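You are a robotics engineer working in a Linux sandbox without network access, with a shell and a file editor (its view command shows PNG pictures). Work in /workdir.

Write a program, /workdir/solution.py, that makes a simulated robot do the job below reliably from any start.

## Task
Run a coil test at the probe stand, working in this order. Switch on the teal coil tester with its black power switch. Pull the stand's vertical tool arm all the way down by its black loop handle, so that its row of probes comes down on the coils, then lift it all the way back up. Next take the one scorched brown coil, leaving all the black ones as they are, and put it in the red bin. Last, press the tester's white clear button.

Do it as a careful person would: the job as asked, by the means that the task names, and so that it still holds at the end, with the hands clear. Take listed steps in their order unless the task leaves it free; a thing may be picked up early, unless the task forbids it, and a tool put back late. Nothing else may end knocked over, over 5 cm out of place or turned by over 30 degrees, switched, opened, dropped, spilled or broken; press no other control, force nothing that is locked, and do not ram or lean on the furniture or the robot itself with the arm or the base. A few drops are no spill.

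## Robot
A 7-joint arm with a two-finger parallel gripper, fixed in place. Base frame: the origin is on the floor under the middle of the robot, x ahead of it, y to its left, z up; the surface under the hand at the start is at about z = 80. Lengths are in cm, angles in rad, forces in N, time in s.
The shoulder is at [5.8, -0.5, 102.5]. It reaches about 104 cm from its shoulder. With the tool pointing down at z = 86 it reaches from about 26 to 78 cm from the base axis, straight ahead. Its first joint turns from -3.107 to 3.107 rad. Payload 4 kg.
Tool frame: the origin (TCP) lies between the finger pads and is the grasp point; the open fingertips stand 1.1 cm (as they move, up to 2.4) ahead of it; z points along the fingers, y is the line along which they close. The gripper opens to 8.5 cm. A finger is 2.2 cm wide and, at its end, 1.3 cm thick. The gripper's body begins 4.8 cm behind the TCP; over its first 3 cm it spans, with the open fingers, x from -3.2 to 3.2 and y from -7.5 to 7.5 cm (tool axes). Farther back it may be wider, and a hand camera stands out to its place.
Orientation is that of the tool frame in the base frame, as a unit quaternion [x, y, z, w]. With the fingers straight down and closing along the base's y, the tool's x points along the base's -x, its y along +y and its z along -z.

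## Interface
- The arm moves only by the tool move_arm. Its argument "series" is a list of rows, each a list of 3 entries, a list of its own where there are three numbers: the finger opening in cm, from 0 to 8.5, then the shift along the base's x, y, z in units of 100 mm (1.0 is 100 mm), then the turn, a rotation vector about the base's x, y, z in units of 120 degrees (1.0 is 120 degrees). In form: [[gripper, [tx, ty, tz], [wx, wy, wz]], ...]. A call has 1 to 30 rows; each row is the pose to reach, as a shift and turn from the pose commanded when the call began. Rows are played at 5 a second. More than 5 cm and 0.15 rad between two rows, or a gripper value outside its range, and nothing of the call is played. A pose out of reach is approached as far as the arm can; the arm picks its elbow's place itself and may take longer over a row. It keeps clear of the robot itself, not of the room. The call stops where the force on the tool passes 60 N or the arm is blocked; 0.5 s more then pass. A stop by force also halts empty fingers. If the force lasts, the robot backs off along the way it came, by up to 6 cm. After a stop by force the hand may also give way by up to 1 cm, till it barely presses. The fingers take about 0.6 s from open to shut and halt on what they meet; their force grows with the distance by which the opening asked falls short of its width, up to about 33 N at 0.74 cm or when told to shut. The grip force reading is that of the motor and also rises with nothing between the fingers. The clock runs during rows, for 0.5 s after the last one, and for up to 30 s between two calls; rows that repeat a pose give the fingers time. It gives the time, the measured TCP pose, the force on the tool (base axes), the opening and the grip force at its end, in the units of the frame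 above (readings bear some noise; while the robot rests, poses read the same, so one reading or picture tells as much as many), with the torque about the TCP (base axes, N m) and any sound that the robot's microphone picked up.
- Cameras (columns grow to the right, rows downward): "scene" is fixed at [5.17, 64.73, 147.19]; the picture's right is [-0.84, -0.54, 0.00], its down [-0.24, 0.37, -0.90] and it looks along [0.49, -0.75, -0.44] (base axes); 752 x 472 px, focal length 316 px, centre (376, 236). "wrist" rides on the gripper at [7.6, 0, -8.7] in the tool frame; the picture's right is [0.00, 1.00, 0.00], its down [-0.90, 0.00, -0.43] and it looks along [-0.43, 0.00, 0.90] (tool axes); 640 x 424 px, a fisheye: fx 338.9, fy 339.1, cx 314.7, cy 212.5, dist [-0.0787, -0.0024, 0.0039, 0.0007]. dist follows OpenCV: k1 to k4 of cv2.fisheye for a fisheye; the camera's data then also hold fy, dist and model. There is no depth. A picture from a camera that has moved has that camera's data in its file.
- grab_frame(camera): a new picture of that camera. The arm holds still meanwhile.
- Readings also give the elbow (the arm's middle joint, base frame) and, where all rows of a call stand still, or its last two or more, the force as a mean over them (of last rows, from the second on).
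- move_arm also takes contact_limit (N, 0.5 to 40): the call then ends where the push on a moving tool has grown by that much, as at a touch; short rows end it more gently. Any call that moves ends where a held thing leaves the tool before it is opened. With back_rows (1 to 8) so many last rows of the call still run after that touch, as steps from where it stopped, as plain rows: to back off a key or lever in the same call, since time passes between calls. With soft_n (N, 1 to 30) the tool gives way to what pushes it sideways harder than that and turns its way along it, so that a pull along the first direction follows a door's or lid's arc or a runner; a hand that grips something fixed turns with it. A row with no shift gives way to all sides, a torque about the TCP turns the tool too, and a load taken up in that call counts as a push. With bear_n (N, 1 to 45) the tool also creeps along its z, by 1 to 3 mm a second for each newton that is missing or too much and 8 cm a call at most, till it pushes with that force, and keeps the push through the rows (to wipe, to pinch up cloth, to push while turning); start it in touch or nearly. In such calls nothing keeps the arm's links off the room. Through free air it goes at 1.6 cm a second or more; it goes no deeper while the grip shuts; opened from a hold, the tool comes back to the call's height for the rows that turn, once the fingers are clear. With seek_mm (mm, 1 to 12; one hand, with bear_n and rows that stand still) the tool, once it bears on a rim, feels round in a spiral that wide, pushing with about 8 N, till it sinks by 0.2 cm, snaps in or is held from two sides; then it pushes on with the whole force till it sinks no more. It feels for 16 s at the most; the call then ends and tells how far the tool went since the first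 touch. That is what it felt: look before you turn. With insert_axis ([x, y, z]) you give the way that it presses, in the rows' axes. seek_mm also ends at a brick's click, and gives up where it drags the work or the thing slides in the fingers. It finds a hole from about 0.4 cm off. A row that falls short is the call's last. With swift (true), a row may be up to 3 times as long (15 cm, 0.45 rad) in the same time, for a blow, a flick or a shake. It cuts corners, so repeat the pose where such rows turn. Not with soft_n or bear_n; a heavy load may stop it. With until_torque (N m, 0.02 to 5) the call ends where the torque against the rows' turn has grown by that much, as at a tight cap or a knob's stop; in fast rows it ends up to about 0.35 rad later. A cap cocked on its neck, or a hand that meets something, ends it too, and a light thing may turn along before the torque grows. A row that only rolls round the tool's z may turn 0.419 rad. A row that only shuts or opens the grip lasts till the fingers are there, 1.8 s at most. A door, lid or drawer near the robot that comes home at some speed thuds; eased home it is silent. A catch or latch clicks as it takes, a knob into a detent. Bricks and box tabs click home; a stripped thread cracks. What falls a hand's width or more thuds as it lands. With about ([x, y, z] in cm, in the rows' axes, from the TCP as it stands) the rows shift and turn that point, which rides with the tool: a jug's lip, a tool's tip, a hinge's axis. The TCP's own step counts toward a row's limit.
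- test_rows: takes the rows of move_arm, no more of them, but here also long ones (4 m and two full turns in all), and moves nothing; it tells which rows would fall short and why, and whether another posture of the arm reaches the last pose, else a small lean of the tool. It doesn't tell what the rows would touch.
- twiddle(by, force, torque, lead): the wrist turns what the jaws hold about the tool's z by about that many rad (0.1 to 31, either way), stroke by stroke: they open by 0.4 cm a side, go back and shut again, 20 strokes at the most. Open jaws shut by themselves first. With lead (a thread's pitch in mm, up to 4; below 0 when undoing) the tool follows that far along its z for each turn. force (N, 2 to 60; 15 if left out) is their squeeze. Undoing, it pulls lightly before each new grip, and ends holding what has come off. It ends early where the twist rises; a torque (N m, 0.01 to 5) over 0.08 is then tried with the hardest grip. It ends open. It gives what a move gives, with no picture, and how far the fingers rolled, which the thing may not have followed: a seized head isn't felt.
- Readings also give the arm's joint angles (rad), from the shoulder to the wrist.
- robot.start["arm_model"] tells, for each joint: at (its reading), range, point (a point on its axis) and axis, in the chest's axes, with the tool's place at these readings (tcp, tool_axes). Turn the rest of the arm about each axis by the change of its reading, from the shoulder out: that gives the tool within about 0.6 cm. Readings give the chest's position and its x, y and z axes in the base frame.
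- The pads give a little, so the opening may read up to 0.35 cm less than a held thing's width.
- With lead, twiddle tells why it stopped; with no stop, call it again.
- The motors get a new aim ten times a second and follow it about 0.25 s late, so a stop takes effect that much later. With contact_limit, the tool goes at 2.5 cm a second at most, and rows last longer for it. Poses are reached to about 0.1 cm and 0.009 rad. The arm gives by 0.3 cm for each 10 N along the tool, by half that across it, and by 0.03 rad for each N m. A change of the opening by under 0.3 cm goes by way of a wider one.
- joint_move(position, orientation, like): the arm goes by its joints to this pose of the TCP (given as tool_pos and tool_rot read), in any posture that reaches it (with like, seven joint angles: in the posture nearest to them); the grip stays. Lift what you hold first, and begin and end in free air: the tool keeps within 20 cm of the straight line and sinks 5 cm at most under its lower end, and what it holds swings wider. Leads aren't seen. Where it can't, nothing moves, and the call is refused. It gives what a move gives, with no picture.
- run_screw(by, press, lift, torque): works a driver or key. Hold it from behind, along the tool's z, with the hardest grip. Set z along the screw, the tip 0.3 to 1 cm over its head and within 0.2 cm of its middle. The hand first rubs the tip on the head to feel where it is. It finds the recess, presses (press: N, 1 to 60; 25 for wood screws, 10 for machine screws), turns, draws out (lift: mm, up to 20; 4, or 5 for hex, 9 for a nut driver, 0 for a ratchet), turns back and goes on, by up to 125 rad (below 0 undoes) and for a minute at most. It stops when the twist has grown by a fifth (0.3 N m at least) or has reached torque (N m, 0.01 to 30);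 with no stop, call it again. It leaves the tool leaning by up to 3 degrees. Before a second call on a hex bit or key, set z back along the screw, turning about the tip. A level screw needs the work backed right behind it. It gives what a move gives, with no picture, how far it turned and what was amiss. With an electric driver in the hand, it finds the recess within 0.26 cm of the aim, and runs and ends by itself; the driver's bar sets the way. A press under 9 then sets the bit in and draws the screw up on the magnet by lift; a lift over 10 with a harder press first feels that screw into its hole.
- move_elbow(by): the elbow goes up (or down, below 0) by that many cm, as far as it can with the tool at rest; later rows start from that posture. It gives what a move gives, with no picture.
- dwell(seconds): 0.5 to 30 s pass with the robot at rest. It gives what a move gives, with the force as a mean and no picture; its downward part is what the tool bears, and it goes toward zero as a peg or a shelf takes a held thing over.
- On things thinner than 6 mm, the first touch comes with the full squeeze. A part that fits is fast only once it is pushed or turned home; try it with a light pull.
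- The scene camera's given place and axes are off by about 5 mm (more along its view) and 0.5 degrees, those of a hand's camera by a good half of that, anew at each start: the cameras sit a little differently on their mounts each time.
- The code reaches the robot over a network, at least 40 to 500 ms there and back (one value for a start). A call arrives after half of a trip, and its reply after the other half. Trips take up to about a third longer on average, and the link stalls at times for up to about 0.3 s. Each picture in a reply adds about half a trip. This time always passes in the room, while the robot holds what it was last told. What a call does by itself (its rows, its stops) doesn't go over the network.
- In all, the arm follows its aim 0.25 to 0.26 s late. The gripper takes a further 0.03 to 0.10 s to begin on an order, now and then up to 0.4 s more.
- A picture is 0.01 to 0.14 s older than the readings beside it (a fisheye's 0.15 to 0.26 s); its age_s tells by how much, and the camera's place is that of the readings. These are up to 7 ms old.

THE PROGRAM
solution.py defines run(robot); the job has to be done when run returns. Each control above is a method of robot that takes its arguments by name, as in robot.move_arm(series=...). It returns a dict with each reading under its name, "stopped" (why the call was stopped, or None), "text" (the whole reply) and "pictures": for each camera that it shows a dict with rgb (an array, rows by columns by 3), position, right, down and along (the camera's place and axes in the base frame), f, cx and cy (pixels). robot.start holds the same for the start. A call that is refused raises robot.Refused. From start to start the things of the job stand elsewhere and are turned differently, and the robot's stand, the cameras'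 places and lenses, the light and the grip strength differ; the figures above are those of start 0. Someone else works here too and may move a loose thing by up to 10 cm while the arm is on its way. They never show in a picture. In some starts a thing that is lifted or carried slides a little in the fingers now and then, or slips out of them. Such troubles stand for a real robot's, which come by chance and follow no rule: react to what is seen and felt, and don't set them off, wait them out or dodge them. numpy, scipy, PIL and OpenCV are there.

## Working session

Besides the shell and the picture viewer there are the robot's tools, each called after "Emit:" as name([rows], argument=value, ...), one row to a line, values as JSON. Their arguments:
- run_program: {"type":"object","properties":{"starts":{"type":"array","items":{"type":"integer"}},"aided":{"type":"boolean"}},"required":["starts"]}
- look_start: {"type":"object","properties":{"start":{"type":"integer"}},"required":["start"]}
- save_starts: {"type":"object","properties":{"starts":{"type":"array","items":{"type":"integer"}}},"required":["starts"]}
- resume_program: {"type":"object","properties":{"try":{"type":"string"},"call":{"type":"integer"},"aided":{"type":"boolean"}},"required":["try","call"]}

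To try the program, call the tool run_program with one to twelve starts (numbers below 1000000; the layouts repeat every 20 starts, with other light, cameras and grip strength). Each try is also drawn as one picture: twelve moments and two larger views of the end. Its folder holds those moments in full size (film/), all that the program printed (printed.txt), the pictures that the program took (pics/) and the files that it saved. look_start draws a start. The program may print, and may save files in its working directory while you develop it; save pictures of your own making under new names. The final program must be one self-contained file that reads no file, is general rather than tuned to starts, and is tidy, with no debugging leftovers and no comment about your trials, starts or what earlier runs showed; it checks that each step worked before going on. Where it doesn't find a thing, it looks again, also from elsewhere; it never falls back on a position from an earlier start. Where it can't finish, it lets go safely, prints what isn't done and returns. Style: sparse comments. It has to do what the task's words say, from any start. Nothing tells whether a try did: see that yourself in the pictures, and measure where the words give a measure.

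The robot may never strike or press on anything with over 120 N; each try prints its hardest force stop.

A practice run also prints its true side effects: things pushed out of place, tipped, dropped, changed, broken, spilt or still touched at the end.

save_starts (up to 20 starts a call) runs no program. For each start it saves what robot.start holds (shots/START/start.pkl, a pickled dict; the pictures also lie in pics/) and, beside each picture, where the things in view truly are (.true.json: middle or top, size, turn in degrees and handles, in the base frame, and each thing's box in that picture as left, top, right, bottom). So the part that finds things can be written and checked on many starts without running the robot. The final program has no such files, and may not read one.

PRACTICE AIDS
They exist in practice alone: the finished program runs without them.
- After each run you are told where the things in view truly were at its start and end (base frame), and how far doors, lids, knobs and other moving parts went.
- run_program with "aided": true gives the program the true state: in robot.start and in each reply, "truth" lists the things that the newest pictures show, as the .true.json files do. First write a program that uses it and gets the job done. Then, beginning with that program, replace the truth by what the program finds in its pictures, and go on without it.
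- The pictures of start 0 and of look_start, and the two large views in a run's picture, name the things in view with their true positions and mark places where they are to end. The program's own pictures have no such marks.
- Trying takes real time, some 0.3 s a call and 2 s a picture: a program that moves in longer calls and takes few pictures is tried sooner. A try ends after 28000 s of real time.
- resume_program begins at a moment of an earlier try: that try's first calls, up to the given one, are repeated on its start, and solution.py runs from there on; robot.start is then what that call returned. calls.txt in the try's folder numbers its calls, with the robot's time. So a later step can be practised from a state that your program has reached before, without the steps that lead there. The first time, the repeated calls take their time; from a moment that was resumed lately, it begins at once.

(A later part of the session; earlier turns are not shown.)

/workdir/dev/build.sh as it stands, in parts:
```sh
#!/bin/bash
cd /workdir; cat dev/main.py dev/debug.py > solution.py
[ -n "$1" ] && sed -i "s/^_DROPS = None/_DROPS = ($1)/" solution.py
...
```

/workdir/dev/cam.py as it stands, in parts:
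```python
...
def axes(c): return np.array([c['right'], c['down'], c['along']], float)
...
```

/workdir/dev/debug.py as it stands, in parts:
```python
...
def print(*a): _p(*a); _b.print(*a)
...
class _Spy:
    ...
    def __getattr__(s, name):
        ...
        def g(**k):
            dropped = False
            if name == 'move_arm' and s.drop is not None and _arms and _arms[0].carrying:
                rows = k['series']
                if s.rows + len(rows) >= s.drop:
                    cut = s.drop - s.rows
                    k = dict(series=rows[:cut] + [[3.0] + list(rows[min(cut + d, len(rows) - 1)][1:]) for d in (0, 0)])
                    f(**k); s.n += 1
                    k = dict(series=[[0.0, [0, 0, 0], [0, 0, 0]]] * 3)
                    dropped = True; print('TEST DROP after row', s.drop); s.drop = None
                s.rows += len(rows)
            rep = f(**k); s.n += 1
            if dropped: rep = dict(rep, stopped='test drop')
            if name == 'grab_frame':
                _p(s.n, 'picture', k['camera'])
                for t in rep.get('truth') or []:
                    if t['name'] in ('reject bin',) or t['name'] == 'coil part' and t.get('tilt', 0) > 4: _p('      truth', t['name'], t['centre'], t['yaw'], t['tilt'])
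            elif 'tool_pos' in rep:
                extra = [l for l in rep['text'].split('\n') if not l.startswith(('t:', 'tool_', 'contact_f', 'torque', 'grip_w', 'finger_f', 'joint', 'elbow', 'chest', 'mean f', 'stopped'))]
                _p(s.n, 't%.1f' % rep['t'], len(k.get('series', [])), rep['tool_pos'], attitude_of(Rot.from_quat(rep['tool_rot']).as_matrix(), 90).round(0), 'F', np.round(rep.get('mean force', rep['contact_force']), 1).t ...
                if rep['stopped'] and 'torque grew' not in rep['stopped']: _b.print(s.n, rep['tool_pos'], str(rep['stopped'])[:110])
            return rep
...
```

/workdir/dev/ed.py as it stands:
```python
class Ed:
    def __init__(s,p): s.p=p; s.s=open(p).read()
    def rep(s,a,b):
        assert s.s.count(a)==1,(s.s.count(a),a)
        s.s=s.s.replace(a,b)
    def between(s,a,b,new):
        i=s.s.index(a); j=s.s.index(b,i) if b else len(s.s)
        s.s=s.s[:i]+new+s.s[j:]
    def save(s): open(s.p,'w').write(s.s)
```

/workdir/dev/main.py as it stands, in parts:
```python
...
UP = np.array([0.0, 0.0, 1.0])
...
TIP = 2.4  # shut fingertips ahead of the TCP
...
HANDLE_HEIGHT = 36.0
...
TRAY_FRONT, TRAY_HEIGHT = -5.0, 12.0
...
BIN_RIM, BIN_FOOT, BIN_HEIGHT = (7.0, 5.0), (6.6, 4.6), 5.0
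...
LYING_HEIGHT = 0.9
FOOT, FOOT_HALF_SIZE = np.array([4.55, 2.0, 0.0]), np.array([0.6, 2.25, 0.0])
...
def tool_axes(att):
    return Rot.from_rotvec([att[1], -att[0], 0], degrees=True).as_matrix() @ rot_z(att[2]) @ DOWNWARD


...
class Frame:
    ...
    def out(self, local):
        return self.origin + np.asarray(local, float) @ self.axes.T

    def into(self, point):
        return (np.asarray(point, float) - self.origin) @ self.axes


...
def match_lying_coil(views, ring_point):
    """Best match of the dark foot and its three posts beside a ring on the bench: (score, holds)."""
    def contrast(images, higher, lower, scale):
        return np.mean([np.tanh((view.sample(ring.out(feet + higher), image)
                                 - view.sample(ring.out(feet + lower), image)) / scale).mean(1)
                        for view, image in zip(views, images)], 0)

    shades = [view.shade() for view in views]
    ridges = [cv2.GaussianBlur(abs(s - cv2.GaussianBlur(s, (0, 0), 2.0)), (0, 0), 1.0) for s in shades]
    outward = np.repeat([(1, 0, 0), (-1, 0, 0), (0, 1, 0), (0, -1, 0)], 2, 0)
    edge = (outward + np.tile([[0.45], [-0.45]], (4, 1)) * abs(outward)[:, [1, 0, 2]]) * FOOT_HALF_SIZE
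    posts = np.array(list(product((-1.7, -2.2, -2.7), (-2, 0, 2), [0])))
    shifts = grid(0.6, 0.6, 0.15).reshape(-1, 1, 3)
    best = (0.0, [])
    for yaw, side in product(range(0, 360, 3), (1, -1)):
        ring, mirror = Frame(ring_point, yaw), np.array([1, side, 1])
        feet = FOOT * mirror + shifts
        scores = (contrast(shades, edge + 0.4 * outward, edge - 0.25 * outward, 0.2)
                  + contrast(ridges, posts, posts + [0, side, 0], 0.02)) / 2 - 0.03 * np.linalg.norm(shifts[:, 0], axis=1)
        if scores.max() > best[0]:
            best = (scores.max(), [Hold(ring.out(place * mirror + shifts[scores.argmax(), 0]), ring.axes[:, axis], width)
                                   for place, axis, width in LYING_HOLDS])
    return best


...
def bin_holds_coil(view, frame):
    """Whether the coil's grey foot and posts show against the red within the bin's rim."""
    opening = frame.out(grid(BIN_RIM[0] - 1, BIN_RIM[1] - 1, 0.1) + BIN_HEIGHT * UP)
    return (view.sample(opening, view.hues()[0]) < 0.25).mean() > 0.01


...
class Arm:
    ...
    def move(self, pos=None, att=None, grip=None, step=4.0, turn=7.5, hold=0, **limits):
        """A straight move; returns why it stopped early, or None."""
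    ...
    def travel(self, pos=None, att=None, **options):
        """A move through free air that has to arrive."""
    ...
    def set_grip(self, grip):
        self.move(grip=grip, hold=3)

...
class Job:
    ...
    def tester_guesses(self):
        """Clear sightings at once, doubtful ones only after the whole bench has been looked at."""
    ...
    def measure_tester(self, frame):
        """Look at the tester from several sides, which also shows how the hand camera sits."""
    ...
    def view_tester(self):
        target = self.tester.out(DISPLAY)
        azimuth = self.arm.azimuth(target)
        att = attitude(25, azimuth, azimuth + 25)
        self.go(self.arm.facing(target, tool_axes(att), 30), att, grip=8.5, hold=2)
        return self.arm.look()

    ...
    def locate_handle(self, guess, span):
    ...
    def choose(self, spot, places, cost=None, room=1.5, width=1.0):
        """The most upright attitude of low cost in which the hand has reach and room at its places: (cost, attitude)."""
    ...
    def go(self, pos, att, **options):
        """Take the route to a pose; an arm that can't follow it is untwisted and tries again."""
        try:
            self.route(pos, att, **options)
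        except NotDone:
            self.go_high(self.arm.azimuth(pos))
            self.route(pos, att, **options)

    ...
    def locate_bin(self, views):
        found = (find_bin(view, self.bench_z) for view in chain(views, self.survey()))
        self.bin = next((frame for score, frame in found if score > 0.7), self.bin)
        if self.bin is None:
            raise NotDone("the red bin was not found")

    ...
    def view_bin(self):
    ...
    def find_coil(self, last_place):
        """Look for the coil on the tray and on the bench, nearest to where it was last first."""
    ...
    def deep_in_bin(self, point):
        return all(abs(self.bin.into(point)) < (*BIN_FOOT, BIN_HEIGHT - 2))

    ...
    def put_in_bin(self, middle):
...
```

```bash
cd /workdir && python3 - <<'E'
import sys; sys.path.insert(0,'dev')
from ed import Ed
e=Ed('dev/main.py')
e.rep("feet = FOOT * mirror + shifts\n","feet = FOOT * mirror + shifts - LYING_HEIGHT / 2 * UP\n")
e.save()
E
python3 /tmp/b.py | cut -c1-110 | awk 'NR<9 || NR%2==0'
cat > dev/droptest.py <<'E'

# ======== repeated drops beside walls
_ROUNDS = 5
def _coil(job):
    rep = job.arm.robot.grab_frame(camera='scene')
    return [(t['centre'], t['yaw'], t['tilt']) for t in rep.get('truth') or [] if t['name'] == 'coil part' and t.get('tilt', 0) > 4]
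def _run(robot):
    job = Job(robot); arm = job.arm
    assert any(job.measure_tester(f) for f in job.tester_guesses())
    job.view_tester()
    handle, _ = job.locate_handle(Frame(job.stand.out(HANDLE_HEIGHT * UP), job.stand.yaw), (6, 6, 5))
    job.stand = Frame(np.append(handle.origin[:2], job.bench_z), handle.yaw)
    rng = np.random.default_rng(int(job.first_views[0].rgb.sum()))
    real_put, real_pick, count = job.put_in_bin, job.pick, [0]
    def pick(hold):
        tag = '%s w%.1f bin%s stand%s' % (type(hold).__name__, hold.width, job.bin.into(hold.point).round(1).tolist(), job.stand.into(hold.point).round(1).tolist())
        try: r = real_pick(hold)
        except Slipped: print('  FAILED pick', tag); raise
        print('  picked', tag, 'grip', arm.width); return r
    def put(middle):
        if count[0] >= _ROUNDS: return real_put(middle)
        count[0] += 1
        while True:
            if rng.random() < 0.25:
                p = job.stand.out([TRAY_FRONT - rng.uniform(2.5, 5), rng.uniform(-30, 10), 0])
            else:
                k = rng.integers(2); q = rng.uniform(-1, 1, 2) * BIN_RIM; q[k] = rng.choice([-1, 1]) * (BIN_RIM[k] + rng.uniform(2.2, 3.5))
                p = job.bin.out([*q, 0])
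            b = abs(job.bin.into(p)[:2]) - BIN_RIM
            if b.max() > 2.1 and -27 < job.stand.into(p)[0] < TRAY_FRONT - 2.4 and 30 < np.linalg.norm((p - arm.shoulder)[:2]) < 72: break
        m = [0, 0, TIP - 0.5] if middle is None else middle
        spin = rng.uniform(-1, 1, 3)
        place = lambda axes: p + 8 * UP - axes @ m
        _, att = job.choose(p, lambda axes: [place(axes), place(axes) + 8 * UP], lambda axes: 8 * axes[:, 0] @ spin + 8, room=1.0, width=arm.width)
        low = place(tool_axes(att))
        job.go(low + 8 * UP, att); arm.move(low, step=1.5, contact_limit=5)
        arm.carrying = False; arm.set_grip(arm.width + 2.5); arm.travel(low + 8 * UP)
        print('drop', count[0], 'at bin', job.bin.into(p).round(1).tolist()[:2])
    job.put_in_bin, job.pick = put, pick
    job.locate_bin(job.first_views)
    place = job.stand.out([7, -4, 0])
    try:
        for _ in range(_ROUNDS + 6):
            hold = job.find_coil(place)
            if job.deep_in_bin(hold.point): print('deep in bin'); return
            try: job.put_in_bin(job.pick(hold))
            except Slipped: arm.move(arm.pos - 4 * arm.axes[:, 2], step=1.0)
            place = arm.pos + 4 * arm.axes[:, 2]
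            if bin_holds_coil(job.view_bin(), job.bin): print('IN BIN'); return
        print('out of attempts')
    except NotDone as e: print('NOT DONE', e)
E
cat dev/main.py dev/debug.py dev/droptest.py > solution.py; python3 -c "import solution"
```

```text
093 095 [(0.96, [22.51, -58.85, 80.9], 39)] 0.4s
097 100 [] 0.0s
102 104 [] 0.0s
107 109 [] 0.0s
111 113 [] 0.0s
116 118 [(0.96, [22.51, -58.72, 80.9], 42), (0.96, [22.62, -58.69, 80.9], 39)] 0.7s
120 124 [(0.96, [22.53, -58.89, 80.9], 36)] 0.3s
expect [ 22.56 -58.69  80.7 ]
009_start303/pics/105_wrist.png [ 54.7 -38.3  80.7] -106.0 [(0.92, [-0.16, -1.05, 0.32], 1)]
009_start303/pics/109_wrist.png [ 54.7 -38.3  80.7] -106.0 [(0.81, [-0.42, -1.1, 0.32], -2)]
009_start303/pics/114_wrist.png [ 54.7 -38.3  80.7] -106.0 [(0.84, [-0.35, -1.03, 0.32], -2)]
010_start400/pics/085_wrist.png [ 46.1 -31.3  80.7] 11.0 [(0.95, [0.04, 1.27, 0.28], -2)]
010_start400/pics/089_wrist.png [ 46.1 -31.3  80.7] 11.0 [(0.91, [-0.1, 1.5, 0.28], -5)]
010_start400/pics/094_wrist.png [ 46.1 -31.3  80.7] 11.0 [(0.77, [-0.18, 0.49, 0.28], 1)]
010_start405/pics/089_wrist.png [ 44.  -21.   80.7] 124.0 [(0.82, [-0.32, 1.12, 0.15], 2)]
010_start405/pics/094_wrist.png [ 44.  -21.   80.7] 124.0 [(0.94, [-0.11, 1.07, 0.15], -1)]
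010_start405/pics/098_wrist.png [ 44.  -21.   80.7] 124.0 [(0.85, [-0.15, 0.97, 0.15], -1)]
010_start412/pics/107_wrist.png [-12.  -76.1  80.7] -55.0 []
010_start412/pics/112_wrist.png [-12.  -76.1  80.7] -55.0 [(0.89, [-0.22, 1.57, 0.25], 1)]
010_start412/pics/118_wrist.png [-12.  -76.1  80.7] -55.0 [(0.79, [0.05, 2.18, 0.25], -14)]
010_start419/pics/089_wrist.png [ 42.  -49.8  80.7] 145.0 [(0.93, [-0.08, -1.51, 0.17], 2)]
010_start419/pics/094_wrist.png [ 42.  -49.8  80.7] 145.0 [(0.81, [-0.25, -0.51, 0.17], -7), (0.56, [-24.11, -
```

Emit:
run_program(starts=[608,600,615,607], aided=true)

```text
start 608: the program ran to its end; ended at 363 s after 192 calls; force stops 0; side effects: none; picture: runs/015_start608/film.png
truly, at the start (base frame, cm): tester power switch middle [54.9, -38.7, 88.1], turned to 0.0 degrees (shut 0.0, open 90.0); vertical tool arm middle [35.3, -67.7, 119.8], slid to 0.0 (shut 0.0, open 11.4); coil part middle [30.3, -72.6, 94.2], turned -135.0 degrees; reject bin middle [13.0, -58.6, 82.5], turned 16.0 degrees; tester clear button middle [48.6, -45.0, 87.1], slid to -0.0 (shut 0.0, open 0.4); third test probe middle [40.8, -63.0, 108.0], slid to -0.0 (shut 0.0, open 0.6); fourth test probe middle [39.4, -64.4, 108.0], slid to -0.0 (shut 0.0, open 0.6); fifth test probe middle [36.5, -67.3, 108.0], slid to -0.0 (shut 0.0, open 0.6); sixth test probe middle [35.1, -68.7, 108.0], slid to -0.0 (shut 0.0, open 0.6)
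truly, at the end (base frame, cm): tester power switch middle [54.9, -38.7, 88.1], turned to 0.0 degrees (shut 0.0, open 90.0); vertical tool arm middle [35.3, -67.7, 119.8], slid to 0.0 (shut 0.0, open 11.4); coil part middle [14.5, -56.6, 81.1], turned -163.0 degrees; reject bin middle [12.9, -58.6, 82.5], turned 17.0 degrees; tester clear button middle [48.6, -45.0, 87.1], slid to -0.0 (shut 0.0, open 0.4); coil part middle [11.3, -80.3, 94.1], turned -135.0 degrees; coil part middle [26.5, -77.3, 94.1], turned -135.0 degrees; coil part middle [35.0, -68.7, 94.1], turned -135.0 degrees; coil part middle [39.3, -64.4, 94.1], turned -135.0 degrees; coil part middle [33.9, -76.1, 94.1], turned -134.0 degrees; coil part middle [6.9, -84.6, 94.1], turned -136.0 degrees; coil part middle [29.5, -80.4, 94.1], turned -135.0 degrees; coil part middle [38.2, -71.9, 94.1], turned -135.0 degrees; coil part middle [17.4, -86.7, 94.1], turned -136.0 degrees; second test probe middle [43.7, -60.1, 108.0], slid to -0.0 (shut 0.0, open 0.6); coil part middle [43.7, -60.1, 94.1], turned -135.0 degrees
truly, parts that move: tester power switch turns from 0 (shut) to 90 (open) degrees: 0 at the start, 0 to 0 on the way, 0 at the end; vertical tool arm slides from 0 (shut) to 114 (open) mm: 0 at the start, 0 to 0 on the way, 0 at the end; tester clear button slides from 0 (shut) to 4 (open) mm: -0 at the start, -0 to -0 on the way, -0 at the end; third test probe slides from 0 (shut) to 6 (open) mm: -0 at the start, -0 to -0 on the way, -0 at the end; fourth test probe slides from 0 (shut) to 6 (open) mm: -0 at the start, -0 to -0 on the way, -0 at the end; fifth test probe slides from 0 (shut) to 6 (open) mm: -0 at the start, -0 to -0 on the way, -0 at the end; sixth test probe slides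 from 0 (shut) to 6 (open) mm: -0 at the start, -0 to -0 on the way, -0 at the end; second test probe slides from 0 (shut) to 6 (open) mm: -0 at the start, -0 to -0 on the way, -0 at the end
  picked Ring w1.3 bin[-18.6, -10.7, 16.1] stand[6.6, -9.1, 16.1] grip 0.63
drop 1 at bin [5.9, -7.3]
47 [21.91, -50.62, 100.19] stopped in row 6: the held thing left the tool; the commanded pose is now the measured one
  FAILED pick Hold w4.2 bin[1.4, -11.4, 0.9] stand[-10.8, 1.2, 0.9]
  picked Ring w1.4 bin[-0.3, -17.0, -1.0] stand[-6.6, 5.3, -1.0] grip 1.7
drop 2 at bin [4.8, 7.2]
77 [1.86, -54.26, 82.66] stopped in row 9: the force on the tool changed by as much as was asked; the commanded pose now lies on the ro
  picked Ring w1.9 bin[6.7, 9.2, 0.3] stand[-25.4, -14.2, 0.3] grip 1.67
drop 3 at bin [-3.6, -8.0]
  picked Hold w4.2 bin[2.4, -9.5, 0.9] stand[-12.6, 0.1, 0.9] grip 4.23
drop 4 at bin [4.0, -7.3]
115 [21.88, -51.39, 83.12] stopped in row 8: the force on the tool changed by as much as was asked; the commanded pose now lies on the ro
  picked Hold w0.8 bin[4.4, -10.5, 0.9] stand[-13.9, 1.9, 0.9] grip 0.62
drop 5 at bin [-1.2, 7.9]
  FAILED pick Hold w4.2 bin[-6.7, 10.3, 0.9] stand[-14.3, -21.6, 0.9]
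  FAILED pick Hold w4.2 bin[-8.0, 10.1, 0.9] stand[-13.0, -22.1, 0.9]
165 [7.51, -73.69, 88.71] stopped in row 9: the held thing left the tool; the commanded pose is now the measured one
  FAILED pick Hold w4.5 bin[-12.3, 8.3, 0.9] stand[-8.4, -22.6, 0.9]
  picked Hold w0.8 bin[-9.3, 7.8, 0.9] stand[-10.8, -20.8, 0.9] grip 0.61
IN BIN

start 600: the program ran to its end; ended at 234 s after 136 calls; force stops 0; side effects: none; picture: runs/015_start600/film.png
truly, at the start (base frame, cm): tester power switch middle [61.2, 16.5, 88.1], turned to 0.0 degrees (shut 0.0, open 90.0); vertical tool arm middle [67.8, -17.9, 119.8], slid to 0.0 (shut 0.0, open 11.4); coil part middle [67.8, -24.9, 94.2], turned -90.0 degrees; reject bin middle [33.9, -50.0, 82.5], turned 78.0 degrees; tester clear button middle [61.2, 7.5, 87.1], slid to -0.0 (shut 0.0, open 0.4)
truly, at the end (base frame, cm): vertical tool arm middle [67.8, -17.9, 119.8], slid to 0.0 (shut 0.0, open 11.4); coil part middle [31.8, -48.0, 81.1], turned -101.0 degrees; reject bin middle [33.9, -50.0, 82.5], turned 78.0 degrees; coil part middle [59.7, -50.0, 94.1], turned -91.0 degrees; coil part middle [59.8, -43.8, 94.1], turned -90.0 degrees; coil part middle [59.5, -62.1, 94.1], turned -91.0 degrees; coil part middle [68.4, -56.2, 94.1], turned -92.0 degrees; coil part middle [68.6, -44.0, 94.1], turned -91.0 degrees; coil part middle [68.2, -68.4, 94.1], turned -91.0 degrees; coil part middle [68.3, -31.0, 94.1], turned -90.0 degrees; coil part middle [72.8, -31.0, 94.1], turned -90.0 degrees; coil part middle [77.3, -50.3, 94.1], turned -91.0 degrees; rework tray middle [75.0, -56.5, 86.0], turned -91.0 degrees; press ram middle [58.5, -87.0, 96.8], slid to -0.0 (shut 0.0, open 3.1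); coil part middle [77.2, -56.4, 94.1], turned -91.0 degrees; coil part middle [77.4, -44.1, 94.1], turned -91.0 degrees
truly, parts that move: tester power switch turns from 0 (shut) to 90 (open) degrees: 0 at the start, 0 to 0 on the way, 0 at the end; vertical tool arm slides from 0 (shut) to 114 (open) mm: 0 at the start, 0 to 0 on the way, 0 at the end; tester clear button slides from 0 (shut) to 4 (open) mm: -0 at the start, -0 to -0 on the way, -0 at the end; first test probe slides from 0 (shut) to 6 (open) mm: -0 at the start, -0 to -0 on the way, -0 at the end; second test probe slides from 0 (shut) to 6 (open) mm: -0 at the start, -0 to -0 on the way, -0 at the end; third test probe slides from 0 (shut) to 6 (open) mm: -0 at the start, -0 to -0 on the way, -0 at the end; infeed speed switch turns from 0 (shut) to 90 (open) degrees: 0 at the start, 0 to 0 on the way, 0 at the end; infeed stop button slides from 0 (shut) to 4 (open) mm: -0 at the start, -0 to -0 on the way, -0 at the end
  picked Ring w1.3 bin[-28.1, -29.5, 16.1] stand[6.7, -9.1, 16.1] grip 0.67
drop 1 at bin [-10.7, -40.2]
  picked Hold w0.8 bin[-4.6, -39.9, 0.9] stand[-14.1, 5.7, 0.9] grip 0.61
drop 2 at bin [-9.4, 2.6]
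64 [43.55, -53.76, 83.1] stopped in row 8: the force on the tool changed by as much as was asked; the commanded pose now lies on the ro
  picked Hold w0.8 bin[-10.3, 1.5, 0.9] stand[-16.7, -36.0, 0.9] grip 0.65
70 [52.0, -46.99, 94.95] stopped in row 3: the force on the tool changed by as much as was asked; the commanded pose now lies on the ro
drop 3 at bin [-17.3, -6.7]
  picked Hold w0.8 bin[-11.5, -9.1, 0.9] stand[-13.5, -25.8, 0.9] grip 0.7
90 [51.57, -45.97, 94.04] stopped in row 4: the force on the tool changed by as much as was asked; the commanded pose now lies on the ro
drop 4 at bin [-16.2, -7.6]
103 [47.37, -46.29, 83.08] stopped in row 8: the force on the tool changed by as much as was asked; the commanded pose now lies on the ro
  picked Hold w0.8 bin[-12.4, -6.3, 0.9] stand[-13.1, -28.7, 0.9] grip 0.64
drop 5 at bin [-14.1, -23.1]
122 [52.67, -32.48, 82.97] stopped in row 9: the force on the tool changed by as much as was asked; the commanded pose now lies on the ro
  picked Hold w0.8 bin[-15.0, -21.2, 0.9] stand[-7.6, -14.7, 0.9] grip 0.62
IN BIN

start 615: the program ran to its end; ended at 292 s after 154 calls; force stops 0; side effects: none; picture: runs/015_start615/film.png
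truly, at the start (base frame, cm): tester power switch middle [71.2, 11.5, 88.1], turned to 0.0 degrees (shut 0.0, open 90.0); vertical tool arm middle [77.8, -22.9, 119.8], slid to 0.0 (shut 0.0, open 11.4); coil part middle [77.8, -29.9, 94.2], turned -90.0 degrees; reject bin middle [44.5, -7.4, 82.5], turned 161.0 degrees; tester clear button middle [71.2, 2.5, 87.1], slid to -0.0 (shut 0.0, open 0.4)
truly, at the end (base frame, cm): tester power switch middle [71.2, 11.5, 88.1], turned to 0.0 degrees (shut 0.0, open 90.0); vertical tool arm middle [77.8, -22.9, 119.8], slid to 0.0 (shut 0.0, open 11.4); coil part middle [45.4, -9.2, 81.1], turned -127.0 degrees; reject bin middle [43.6, -10.0, 82.5], turned 157.0 degrees; tester clear button middle [71.2, 2.5, 87.1], slid to -0.0 (shut 0.0, open 0.4); coil part middle [78.4, -11.6, 94.1], turned -90.0 degrees; coil part middle [78.4, -17.7, 94.1], turned -90.0 degrees; coil part middle [78.4, -23.8, 94.1], turned -90.0 degrees; coil part middle [82.8, -11.6, 94.1], turned -90.0 degrees; coil part middle [82.8, -17.7, 94.1], turned -90.0 degrees; coil part middle [82.8, -23.8, 94.1], turned -91.0 degrees; coil part middle [87.2, -11.6, 94.1], turned -89.0 degrees; coil part middle [78.4, -36.0, 94.1], turned -90.0 degrees; coil part middle [82.8, -29.9, 94.1], turned -90.0 degrees; coil part middle [87.2, -17.7, 94.1], turned -91.0 degrees
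truly, parts that move: tester power switch turns from 0 (shut) to 90 (open) degrees: 0 at the start, 0 to 0 on the way, 0 at the end; vertical tool arm slides from 0 (shut) to 114 (open) mm: 0 at the start, 0 to 0 on the way, 0 at the end; tester clear button slides from 0 (shut) to 4 (open) mm: -0 at the start, -0 to -0 on the way, -0 at the end; second test probe slides from 0 (shut) to 6 (open) mm: -0 at the start, -0 to -0 on the way, -0 at the end; third test probe slides from 0 (shut) to 6 (open) mm: -0 at the start, -0 to -0 on the way, -0 at the end; fourth test probe slides from 0 (shut) to 6 (open) mm: -0 at the start, -0 to -0 on the way, -0 at the end; fifth test probe slides from 0 (shut) to 6 (open) mm: -0 at the start, -0 to -0 on the way, -0 at the end; infeed speed switch turns from 0 (shut) to 90 (open) degrees: 0 at the start, 0 to 0 on the way, 0 at the end
  picked Ring w1.3 bin[-13.6, -38.9, 16.1] stand[6.7, -9.1, 16.1] grip 0.63
drop 1 at bin [6.5, -7.6]
  picked Hold w4.5 bin[11.5, -11.1, 0.9] stand[-11.9, 22.4, 0.9] grip 4.6
drop 2 at bin [2.4, -7.5]
  picked Hold w0.8 bin[0.3, -10.2, 0.9] stand[-16.5, 12.1, 0.9] grip 0.63
drop 3 at bin [-6.4, -8.1]
82 [49.93, -14.54, 83.13] stopped in row 8: the force on the tool changed by as much as was asked; the commanded pose now lies on the ro
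  picked Hold w0.8 bin[-5.1, -7.6, 0.9] stand[-20.8, 8.2, 0.9] grip 0.61
drop 4 at bin [10.0, 2.7]
  FAILED pick Ring w1.5 bin[8.5, -1.2, 1.5] stand[-22.8, 23.0, 1.5]
117 [51.12, 0.04, 83.55] stopped in row 8: the force on the tool changed by as much as was asked; the commanded pose now lies on the ro
  picked Ring w1.5 bin[9.5, -3.8, 1.5] stand[-19.7, 22.7, 1.5] grip 0.69
drop 5 at bin [2.1, -7.7]
  picked Hold w4.5 bin[5.8, -11.8, 0.9] stand[-14.0, 13.4, 0.9] grip 4.59
IN BIN

start 607: the program ran to its end; ended at 274 s after 171 calls; force stops 0; side effects: none; picture: runs/015_start607/film.png
truly, at the start (base frame, cm): tester power switch middle [51.4, -35.1, 88.1], turned to 0.0 degrees (shut 0.0, open 90.0); vertical tool arm middle [31.8, -64.1, 119.8], slid to 0.0 (shut 0.0, open 11.4); coil part middle [26.8, -69.1, 94.2], turned -135.0 degrees; reject bin middle [27.2, -35.6, 82.5], turned 114.0 degrees; tester clear button middle [45.1, -41.5, 87.1], slid to -0.0 (shut 0.0, open 0.4); first test probe middle [41.6, -55.2, 108.0], slid to -0.0 (shut 0.0, open 0.6)
truly, at the end (base frame, cm): tester power switch middle [51.4, -35.1, 88.1], turned to 0.0 degrees (shut 0.0, open 90.0); vertical tool arm middle [31.8, -64.1, 119.8], slid to 0.0 (shut 0.0, open 11.4); coil part middle [26.4, -29.3, 81.1], turned -69.0 degrees; reject bin middle [25.4, -32.2, 82.5], turned 117.0 degrees; tester clear button middle [45.1, -41.5, 87.1], slid to -0.0 (shut 0.0, open 0.4); coil part middle [35.8, -60.9, 94.1], turned -135.0 degrees; coil part middle [43.3, -59.6, 94.1], turned -135.0 degrees; coil part middle [31.5, -65.2, 94.1], turned -135.0 degrees; coil part middle [39.0, -63.9, 94.1], turned -135.0 degrees; coil part middle [46.4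, -62.8, 94.1], turned -134.0 degrees; coil part middle [34.7, -68.3, 94.1], turned -136.0 degrees; coil part middle [42.1, -67.1, 94.1], turned -136.0 degrees; test tray middle [36.1, -70.0, 86.0], turned -135.0 degrees; coil part middle [37.7, -71.4, 94.1], turned -135.0 degrees; coil part middle [49.5, -65.9, 94.1], turned -135.0 degrees; tray card middle [58.7, -19.1, 80.0], turned -132.0 degrees
truly, parts that move: tester power switch turns from 0 (shut) to 90 (open) degrees: 0 at the start, 0 to 0 on the way, 0 at the end; vertical tool arm slides from 0 (shut) to 114 (open) mm: 0 at the start, 0 to 0 on the way, 0 at the end; tester clear button slides from 0 (shut) to 4 (open) mm: -0 at the start, -0 to -0 on the way, -0 at the end; first test probe slides from 0 (shut) to 6 (open) mm: -0 at the start, -0 to -0 on the way, -0 at the end; second test probe slides from 0 (shut) to 6 (open) mm: -0 at the start, -0 to -0 on the way, -0 at the end; third test probe slides from 0 (shut) to 6 (open) mm: -0 at the start, -0 to -0 on the way, -0 at the end; fourth test probe slides from 0 (shut) to 6 (open) mm: -0 at the start, -0 to -0 on the way, -0 at the end; fifth test probe slides from 0 (shut) to 6 (open) mm: -0 at the start, -0 to -0 on the way, -0 at the end
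29 [14.71, -60.01, 101.86] stopped in row 7: the held thing left the tool; the commanded pose is now the measured one
  FAILED pick Ring w1.3 bin[-16.2, -30.9, 16.1] stand[6.5, -9.2, 16.1]
  picked Ring w1.6 bin[-17.6, -24.1, 12.9] stand[-0.1, -8.2, 12.9] grip 0.67
drop 1 at bin [5.4, -7.2]
63 [33.11, -40.54, 84.04] stopped in row 6: the force on the tool changed by as much as was asked; the commanded pose now lies on the ro
  FAILED pick Hold w0.8 bin[3.1, -6.8, 0.9] stand[-8.8, 17.3, 0.9]
  picked Hold w4.2 bin[5.7, -11.9, 0.9] stand[-6.9, 19.8, 0.9] grip 4.24
85 [33.82, -27.24, 97.96] stopped in row 1: the held thing left the tool; the commanded pose is now the measured one
97 [36.78, -18.78, 83.13] stopped in row 8: the force on the tool changed by as much as was asked; the commanded pose now lies on the ro
  picked Hold w0.8 bin[16.5, 6.6, 0.9] stand[-21.5, 35.5, 0.9] grip 0.6
103 [26.69, -47.6, 95.61] stopped in row 3: the force on the tool changed by as much as was asked; the commanded pose now lies on the ro
drop 3 at bin [-6.0, -14.2]
  picked Hold w0.8 bin[-8.3, -14.7, 0.9] stand[-8.9, 5.3, 0.9] grip 0.67
drop 4 at bin [-6.8, -8.1]
137 [24.83, -43.61, 83.09] stopped in row 8: the force on the tool changed by as much as was asked; the commanded pose now lies on the ro
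  picked Hold w0.8 bin[-5.4, -10.1, 0.9] stand[-12.2, 9.5, 0.9] grip 0.63
143 [22.99, -49.92, 94.96] stopped in row 3: the force on the tool changed by as much as was asked; the commanded pose now lies on the ro
drop 5 at bin [-9.9, -15.0]
  picked Hold w0.8 bin[-10.9, -6.8, 0.9] stand[-17.2, 5.5, 0.9] grip 0.63
IN BIN
```

```bash
cd /workdir && show(){ awk -v a=$2 -v b=$3 '/^[0-9]+ /{n=$1} n>=a && n<=b' runs/015_start$1/log.txt | sed -E 's/ q \[[^]]*\]//; s/\[[0-9.]+s\]//' | grep -v 'find_bin\|bin_holds\|picture' | uniq | cut -c1-200; }; echo 608; show 608 36 80; echo; show 608 135 168
```

```text
608
36 t71.2 6 [23.91, -51.3, 101.6] [  0.   0. -55.] F [0.5, 0.4, -0.1] w 3.07 
      truth coil part [23.5, -55.3, 80.7] -170.0 84
      truth reject bin [12.9, -58.6, 82.5] 16.0 0
38 t73.5 5 [16.48, -56.51, 101.52] [  0.   0. -55.] F [-0.2, 0.0, 0.3] w 3.07 
      truth coil part [23.5, -55.3, 80.7] -170.0 84
      truth reject bin [12.9, -58.6, 82.5] 16.0 0
    match_lying_coil (0.94, (hold([ 21.91 -57.5   80.92] dir 102 w 0.8), hold([ 22.92 -52.63  80.92] dir 102 w 4.5), hold([ 23.47 -54.    80.92] dir -168 w 4.2))) 
    match_lying_coil (0.94, (hold([ 21.96 -57.57  80.92] dir 102 w 0.8), hold([ 22.97 -52.7   80.92] dir 102 w 4.5), hold([ 23.52 -54.07  80.92] dir -168 w 4.2))) 
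    choose_grasp (49.38, [  0.34 -20.    95.97]) 
    choose_grasp (33.39, [ 0.59 -9.98 98.37]) 
    choose_grasp (19.33, [ 4.9  -1.    8.46]) 
    find_coil hold([ 23.47 -54.    80.92] dir -168 w 4.2) 
    choose_grasp (19.33, [ 4.9  -1.    8.46]) 
    plan_grasp ([ 4.9  -1.    8.46], 6.14, None) 
40 t78.2 12 [22.62, -53.95, 90.65] [ 5. -1.  9.] F [0.3, -0.2, -0.5] w 6.2 
      truth coil part [23.5, -55.3, 80.7] -170.0 84
      truth reject bin [12.9, -58.6, 82.5] 16.0 0
42 t80.4 4 [22.99, -54.03, 86.17] [ 5. -1.  9.] F [0.3, -0.5, -0.4] w 6.2 
      truth coil part [23.5, -55.3, 80.7] -170.0 84
      truth reject bin [12.9, -58.6, 82.5] 16.0 0
44 t83.2 8 [23.27, -54.01, 82.68] [ 5. -1.  9.] F [0.3, 0.0, 0.0] w 6.2 
45 t85.0 4 [23.28, -54.01, 82.68] [ 5. -1.  9.] F [-0.0, -0.1, -0.1] w 4.28 
46 t87.6 9 [24.62, -53.41, 88.7] [ 5. -1.  9.] F [-0.9, 0.5, 0.6] w 4.28 
47 t89.7 6 [21.91, -50.62, 100.19] [ 5. -1.  9.] F [-0.8, 0.4, 2.4] w 0.0 STOP stopped in row 6: the held thing left the tool; the commanded pose is now the measured one
  FAILED pick Hold w4.2 bin[1.4, -11.4, 0.9] stand[-10.8, 1.2, 0.9]
48 t91.2 4 [21.48, -50.53, 103.92] [ 5. -1.  8.] F [-1.2, 0.1, -0.5] w 0.0 
49 t94.7 13 [13.26, -59.31, 101.32] [  0.   0. -63.] F [-0.4, -0.2, -0.0] w 0.0 
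      truth coil part [27.3, -52.6, 82.3] 144.0 90
      truth reject bin [12.9, -58.6, 82.5] 16.0 0
51 t97.9 7 [25.94, -48.48, 101.39] [  0.   0. -52.] F [-0.0, 0.2, -0.1] w 0.0 
      truth coil part [27.3, -52.6, 82.3] 144.0 90
      truth reject bin [12.9, -58.6, 82.5] 16.0 0
53 t100.3 5 [18.84, -54.05, 101.22] [  0.   0. -52.] F [-0.1, -0.4, -0.1] w 0.0 
      truth coil part [27.3, -52.6, 82.3] 144.0 90
      truth reject bin [12.9, -58.6, 82.5] 16.0 0
    match_lying_coil (0.57, (hold([ 29.13 -53.41  80.92] dir -33 w 0.8), hold([ 34.03 -54.21  80.92] dir -33 w 4.5), hold([ 32.95 -53.21  80.92] dir 57 w 4.2))) 
    match_lying_coil (0.57, (hold([ 28.73 -54.56  80.92] dir -21 w 0.8), hold([ 33.7  -54.32  80.92] dir -21 w 4.5), hold([ 32.43 -53.57  80.92] dir 69 w 4.2))) 
    find_rings (ring([ 29.32 -54.1   79.04] miss 0.04 dir -36 (blob[305 207], blob[393 208]))) 
    find_coil ring([ 29.32 -54.1   79.04] miss 0.04 dir -36 (blob[305 207], blob[393 208])) 
    choose_grasp (19.41, [ 13.85 -14.42 -36.15]) 
    plan_grasp ([ 13.85 -14.42 -36.15], 3.31, None) 
55 t103.9 7 [27.13, -51.71, 90.09] [ 14. -14. -36.] F [0.5, -0.2, -0.5] w 3.25 
      truth coil part [27.3, -52.6, 82.3] 144.0 90
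      truth reject bin [12.9, -58.6, 82.5] 16.0 0
    seen_again ring([ 29.29 -53.76  79.68] miss 0.37 dir -37 (blob[305 207], blob[393 208], blob[323 180])) 
57 t106.0 4 [28.13, -52.43, 85.89] [ 14. -14. -36.] F [0.2, -0.4, -0.4] w 3.25 
      truth coil part [27.3, -52.6, 82.3] 144.0 90
      truth reject bin [12.9, -58.6, 82.5] 16.0 0
    seen_again ring([ 29.15 -53.57  80.12] miss 0.50 dir -39 (blob[305 207], blob[393 208], blob[323 180], blob[320 218])) 
59 t108.8 8 [28.86, -53.18, 82.68] [ 14. -14. -36.] F [0.1, -0.3, 1.9] w 3.25 
60 t110.7 4 [28.87, -53.16, 82.73] [ 14. -14. -36.] F [0.6, 0.7, 3.4] w 1.7 
61 t113.3 9 [30.28, -52.72, 88.6] [ 14. -14. -36.] F [-0.8, 0.4, -0.1] w 1.7 
62 t115.5 7 [24.49, -47.05, 101.65] [ 14. -14. -36.] F [0.2, -0.2, -0.3] w 1.7 
  picked Ring w1.4 bin[-0.3, -17.0, -1.0] stand[-6.6, 5.3, -1.0] grip 1.7
63 t117.5 6 [4.52, -55.84, 97.45] [  0.   0. -61.] F [-0.8, 0.2, -0.4] w 1.7 
64 t121.5 6 [4.61, -55.86, 89.62] [  0.  -0. -61.] F [0.0, -0.3, -1.1] w 1.7 
65 t123.4 4 [4.61, -55.86, 89.62] [  1.   0. -61.] F [0.1, -0.1, -0.1] w 4.18  heard: thud
66 t124.6 2 [4.83, -55.86, 97.57] [  0.  -0. -61.] F [0.5, -0.4, -0.2] w 4.18 
drop 2 at bin [4.8, 7.2]
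67 t126.4 5 [13.24, -59.25, 101.32] [  0.   0. -63.] F [0.4, -0.0, 0.5] w 4.18 
      truth coil part [1.7, -52.9, 82.3] 108.0 90
      truth reject bin [12.9, -58.6, 82.5] 16.0 0
69 t129.0 4 [9.13, -55.22, 101.3] [  0.   0. -71.] F [-0.2, 0.3, -0.0] w 4.18 
      truth coil part [1.7, -52.9, 82.3] 108.0 90
      truth reject bin [12.9, -58.6, 82.5] 16.0 0
71 t131.2 5 [0.67, -58.16, 101.3] [  0.   0. -71.] F [-0.3, -0.3, 0.3] w 4.18 
      truth coil part [1.7, -52.9, 82.3] 108.0 90
      truth reject bin [12.9, -58.6, 82.5] 16.0 0
    match_lying_coil (0.38, (hold([  2.77 -54.32  80.92] dir 120 w 0.8), hold([  2.23 -49.38  80.92] dir 120 w 4.5), hold([  3.17 -50.51  80.92] dir -150 w 4.2))) 
    match_lying_coil (0.37, (hold([  2.4  -54.8   80.92] dir 114 w 0.8), hold([  2.37 -49.83  80.92] dir 114 w 4.5), hold([  3.19 -51.05  80.92] dir -156 w 4.2))) 
    find_rings (ring([  2.23 -54.6   80.36] miss 0.06 dir -66 (blob[243 120], blob[344 120]))) 
    find_coil ring([  2.23 -54.6   80.36] miss 0.06 dir -66 (blob[243 120], blob[344 120])) 
    choose_grasp (24.97, [ 11.9  -16.07 -63.48]) 
    plan_grasp ([ 11.9  -16.07 -63.48], 3.89, None) 
73 t134.6 6 [0.34, -51.92, 90.17] [ 12. -16. -63.] F [-0.2, -0.3, -1.1] w 3.9 
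      truth coil part [1.7, -52.9, 82.3] 108.0 90
      truth reject bin [12.9, -58.6, 82.5] 16.0 0
    seen_again ring([  2.19 -54.63  80.29] miss 0.08 dir -65 (blob[243 120], blob[344 120], blob[313 189])) 
75 t136.6 4 [1.23, -53.28, 85.9] [ 12. -16. -64.] F [-0.3, -0.2, -0.5] w 3.9 
      truth coil part [1.7, -52.9, 82.3] 108.0 90
      truth reject bin [12.9, -58.6, 82.5] 16.0 0
    seen_again ring([  2.15 -54.68  80.19] miss 0.13 dir -66 (blob[243 120], blob[344 120], blob[313 189], blob[313 220])) 
77 t139.7 9 [1.86, -54.26, 82.66] [ 12. -16. -64.] F [-0.2, 0.3, -1.1] w 3.9 STOP stopped in row 9: the force on the tool changed by as much as was asked; the commanded pos
78 t140.8 1 [1.78, -54.18, 82.78] [ 12. -16. -64.] F [-0.7, -1.0, -0.1] w 3.9 
79 t142.8 4 [1.79, -54.18, 82.78] [ 12. -16. -64.] F [-0.1, 0.2, 0.0] w 1.67 
80 t145.5 9 [0.48, -53.64, 88.83] [ 12. -16. -64.] F [-0.4, -0.5, -0.6] w 1.67 

135 t255.9 8 [4.91, -67.64, 82.79] [-1. -5. 19.] F [1.1, 1.0, -0.5] w 6.19 
136 t258.0 4 [4.86, -67.67, 83.15] [-1. -5. 19.] F [-0.7, 1.3, 4.4] w 0.0 
137 t260.6 4 [4.87, -67.65, 83.1] [-1. -5. 19.] F [-0.1, -0.2, 0.2] w 6.26 
  FAILED pick Hold w4.2 bin[-6.7, 10.3, 0.9] stand[-14.3, -21.6, 0.9]
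138 t262.4 5 [5.05, -67.29, 86.82] [-1. -5. 19.] F [0.3, -0.3, 0.7] w 6.26 
139 t266.0 14 [13.31, -59.27, 101.65] [ -0.   0. -63.] F [0.2, -0.0, 0.2] w 6.26 
      truth coil part [4.9, -67.9, 80.7] 27.0 84
      truth reject bin [12.9, -58.6, 82.5] 17.0 0
141 t269.1 5 [9.41, -63.22, 101.17] [  0. -10. -70.] F [-0.2, -0.5, -0.2] w 6.26 
      truth coil part [4.9, -67.9, 80.7] 27.0 84
      truth reject bin [12.9, -58.6, 82.5] 17.0 0
143 t271.3 5 [0.92, -66.16, 101.56] [  0. -10. -70.] F [-0.3, -0.1, -0.1] w 6.26 
      truth coil part [4.9, -67.9, 80.7] 27.0 84
      truth reject bin [12.9, -58.6, 82.5] 17.0 0
    match_lying_coil (0.97, (hold([  5.74 -65.19  80.92] dir -60 w 0.8), hold([  6.28 -70.13  80.92] dir -60 w 4.5), hold([  5.34 -69.    80.92] dir 30 w 4.2))) 
    match_lying_coil (0.97, (hold([  5.79 -65.19  80.92] dir -60 w 0.8), hold([  6.33 -70.13  80.92] dir -60 w 4.5), hold([  5.39 -69.    80.92] dir 30 w 4.2))) 
    choose_grasp (33.02, [ 22.6  -26.72 -49.77]) 
    choose_grasp (38.43, [  1.76  -4.68 -69.35]) 
    choose_grasp (16.22, [-1.3  -4.83 29.88]) 
    find_coil hold([  5.39 -69.    80.92] dir 30 w 4.2) 
    choose_grasp (16.22, [-1.3  -4.83 29.88]) 
    plan_grasp ([-1.3  -4.83 29.88], 6.05, None) 
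145 t277.7 17 [5.65, -68.15, 90.74] [-2. -5. 30.] F [0.1, -0.3, -0.1] w 6.09 
      truth coil part [4.9, -67.9, 80.7] 27.0 84
      truth reject bin [12.9, -58.6, 82.5] 17.0 0
147 t279.8 4 [5.5, -68.61, 86.22] [-1. -5. 30.] F [-0.1, -0.1, -0.5] w 6.09 
      truth coil part [4.9, -67.9, 80.7] 27.0 84
      truth reject bin [12.9, -58.6, 82.5] 17.0 0
149 t282.6 8 [5.44, -68.89, 82.76] [-1. -5. 30.] F [0.5, 0.0, -0.3] w 6.09 
150 t284.8 4 [5.34, -68.95, 83.13] [-1. -5. 30.] F [-0.3, 1.2, 4.0] w 0.0 
151 t287.4 4 [5.32, -68.94, 83.17] [-1. -5. 30.] F [0.1, 0.3, 0.1] w 6.08 
  FAILED pick Hold w4.2 bin[-8.0, 10.1, 0.9] stand[-13.0, -22.1, 0.9]
152 t289.0 4 [5.42, -68.54, 86.8] [-1. -5. 30.] F [-0.7, -0.1, -0.4] w 6.08 
153 t293.0 16 [13.23, -59.15, 101.6] [  0.   0. -63.] F [-0.0, 0.2, -0.1] w 6.08 
      truth coil part [6.6, -70.6, 80.7] 37.0 84
      truth reject bin [12.9, -58.6, 82.5] 17.0 0
155 t296.0 5 [9.88, -64.35, 101.12] [ -0. -10. -70.] F [-0.3, -0.4, -0.3] w 6.08 
      truth coil part [6.6, -70.6, 80.7] 37.0 84
      truth reject bin [12.9, -58.6, 82.5] 17.0 0
157 t298.3 5 [1.45, -67.41, 101.73] [  0. -10. -70.] F [-0.3, -0.4, 0.1] w 6.08 
      truth coil part [6.6, -70.6, 80.7] 37.0 84
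      truth reject bin [12.9, -58.6, 82.5] 17.0 0
    match_lying_coil (0.97, (hold([  7.   -67.83  80.92] dir -51 w 0.8), hold([  8.31 -72.62  80.92] dir -51 w 4.5), hold([  7.21 -71.65  80.92] dir 39 w 4.2))) 
    match_lying_coil (0.97, (hold([  6.99 -67.79  80.92] dir -51 w 0.8), hold([  8.29 -72.58  80.92] dir -51 w 4.5), hold([  7.19 -71.61  80.92] dir 39 w 4.2))) 
    choose_grasp (37.21, [ 29.67 -33.83 -48.75]) 
    choose_grasp (17.84, [ 10.08 -11.11 -47.8 ]) 
    choose_grasp (66.18, [17.55 -9.59 41.35]) 
    find_coil hold([  8.31 -72.62  80.92] dir -51 w 4.5) 
    choose_grasp (17.84, [ 10.08 -11.11 -47.8 ]) 
    plan_grasp ([ 10.08 -11.11 -47.8 ], 6.48, None) 
159 t302.3 7 [6.65, -70.76, 90.36] [ 10. -11. -48.] F [0.0, -0.4, -0.3] w 6.49 
      truth coil part [6.6, -70.6, 80.7] 37.0 84
      truth reject bin [12.9, -58.6, 82.5] 17.0 0
161 t304.3 4 [7.33, -71.65, 86.04] [ 10. -11. -48.] F [0.2, 0.1, -0.4] w 6.49 
      truth coil part [6.6, -70.6, 80.7] 37.0 84
      truth reject bin [12.9, -58.6, 82.5] 17.0 0
163 t307.3 9 [8.05, -72.29, 82.59] [ 10. -11. -48.] F [1.0, 0.2, -0.4] w 6.49 
164 t309.3 4 [8.04, -72.3, 82.64] [ 10. -11. -48.] F [-0.0, 0.1, 0.1] w 4.66 
165 t312.7 9 [7.51, -73.69, 88.71] [ 10. -11. -47.] F [0.6, 0.6, -0.1] w 0.0 STOP stopped in row 9: the held thing left the tool; the commanded pose is now the measured one
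  FAILED pick Hold w4.5 bin[-12.3, 8.3, 0.9] stand[-8.4, -22.6, 0.9]
166 t314.4 4 [6.79, -72.92, 92.64] [ 10. -11. -47.] F [-0.1, 0.2, 1.0] w 0.0 
167 t316.6 7 [13.24, -59.34, 101.68] [ -0.   0. -63.] F [0.2, 0.8, 0.5] w 0.0 
      truth coil part [7.3, -72.4, 80.7] 31.0 84
      truth reject bin [12.9, -58.6, 82.5] 17.0 0
```

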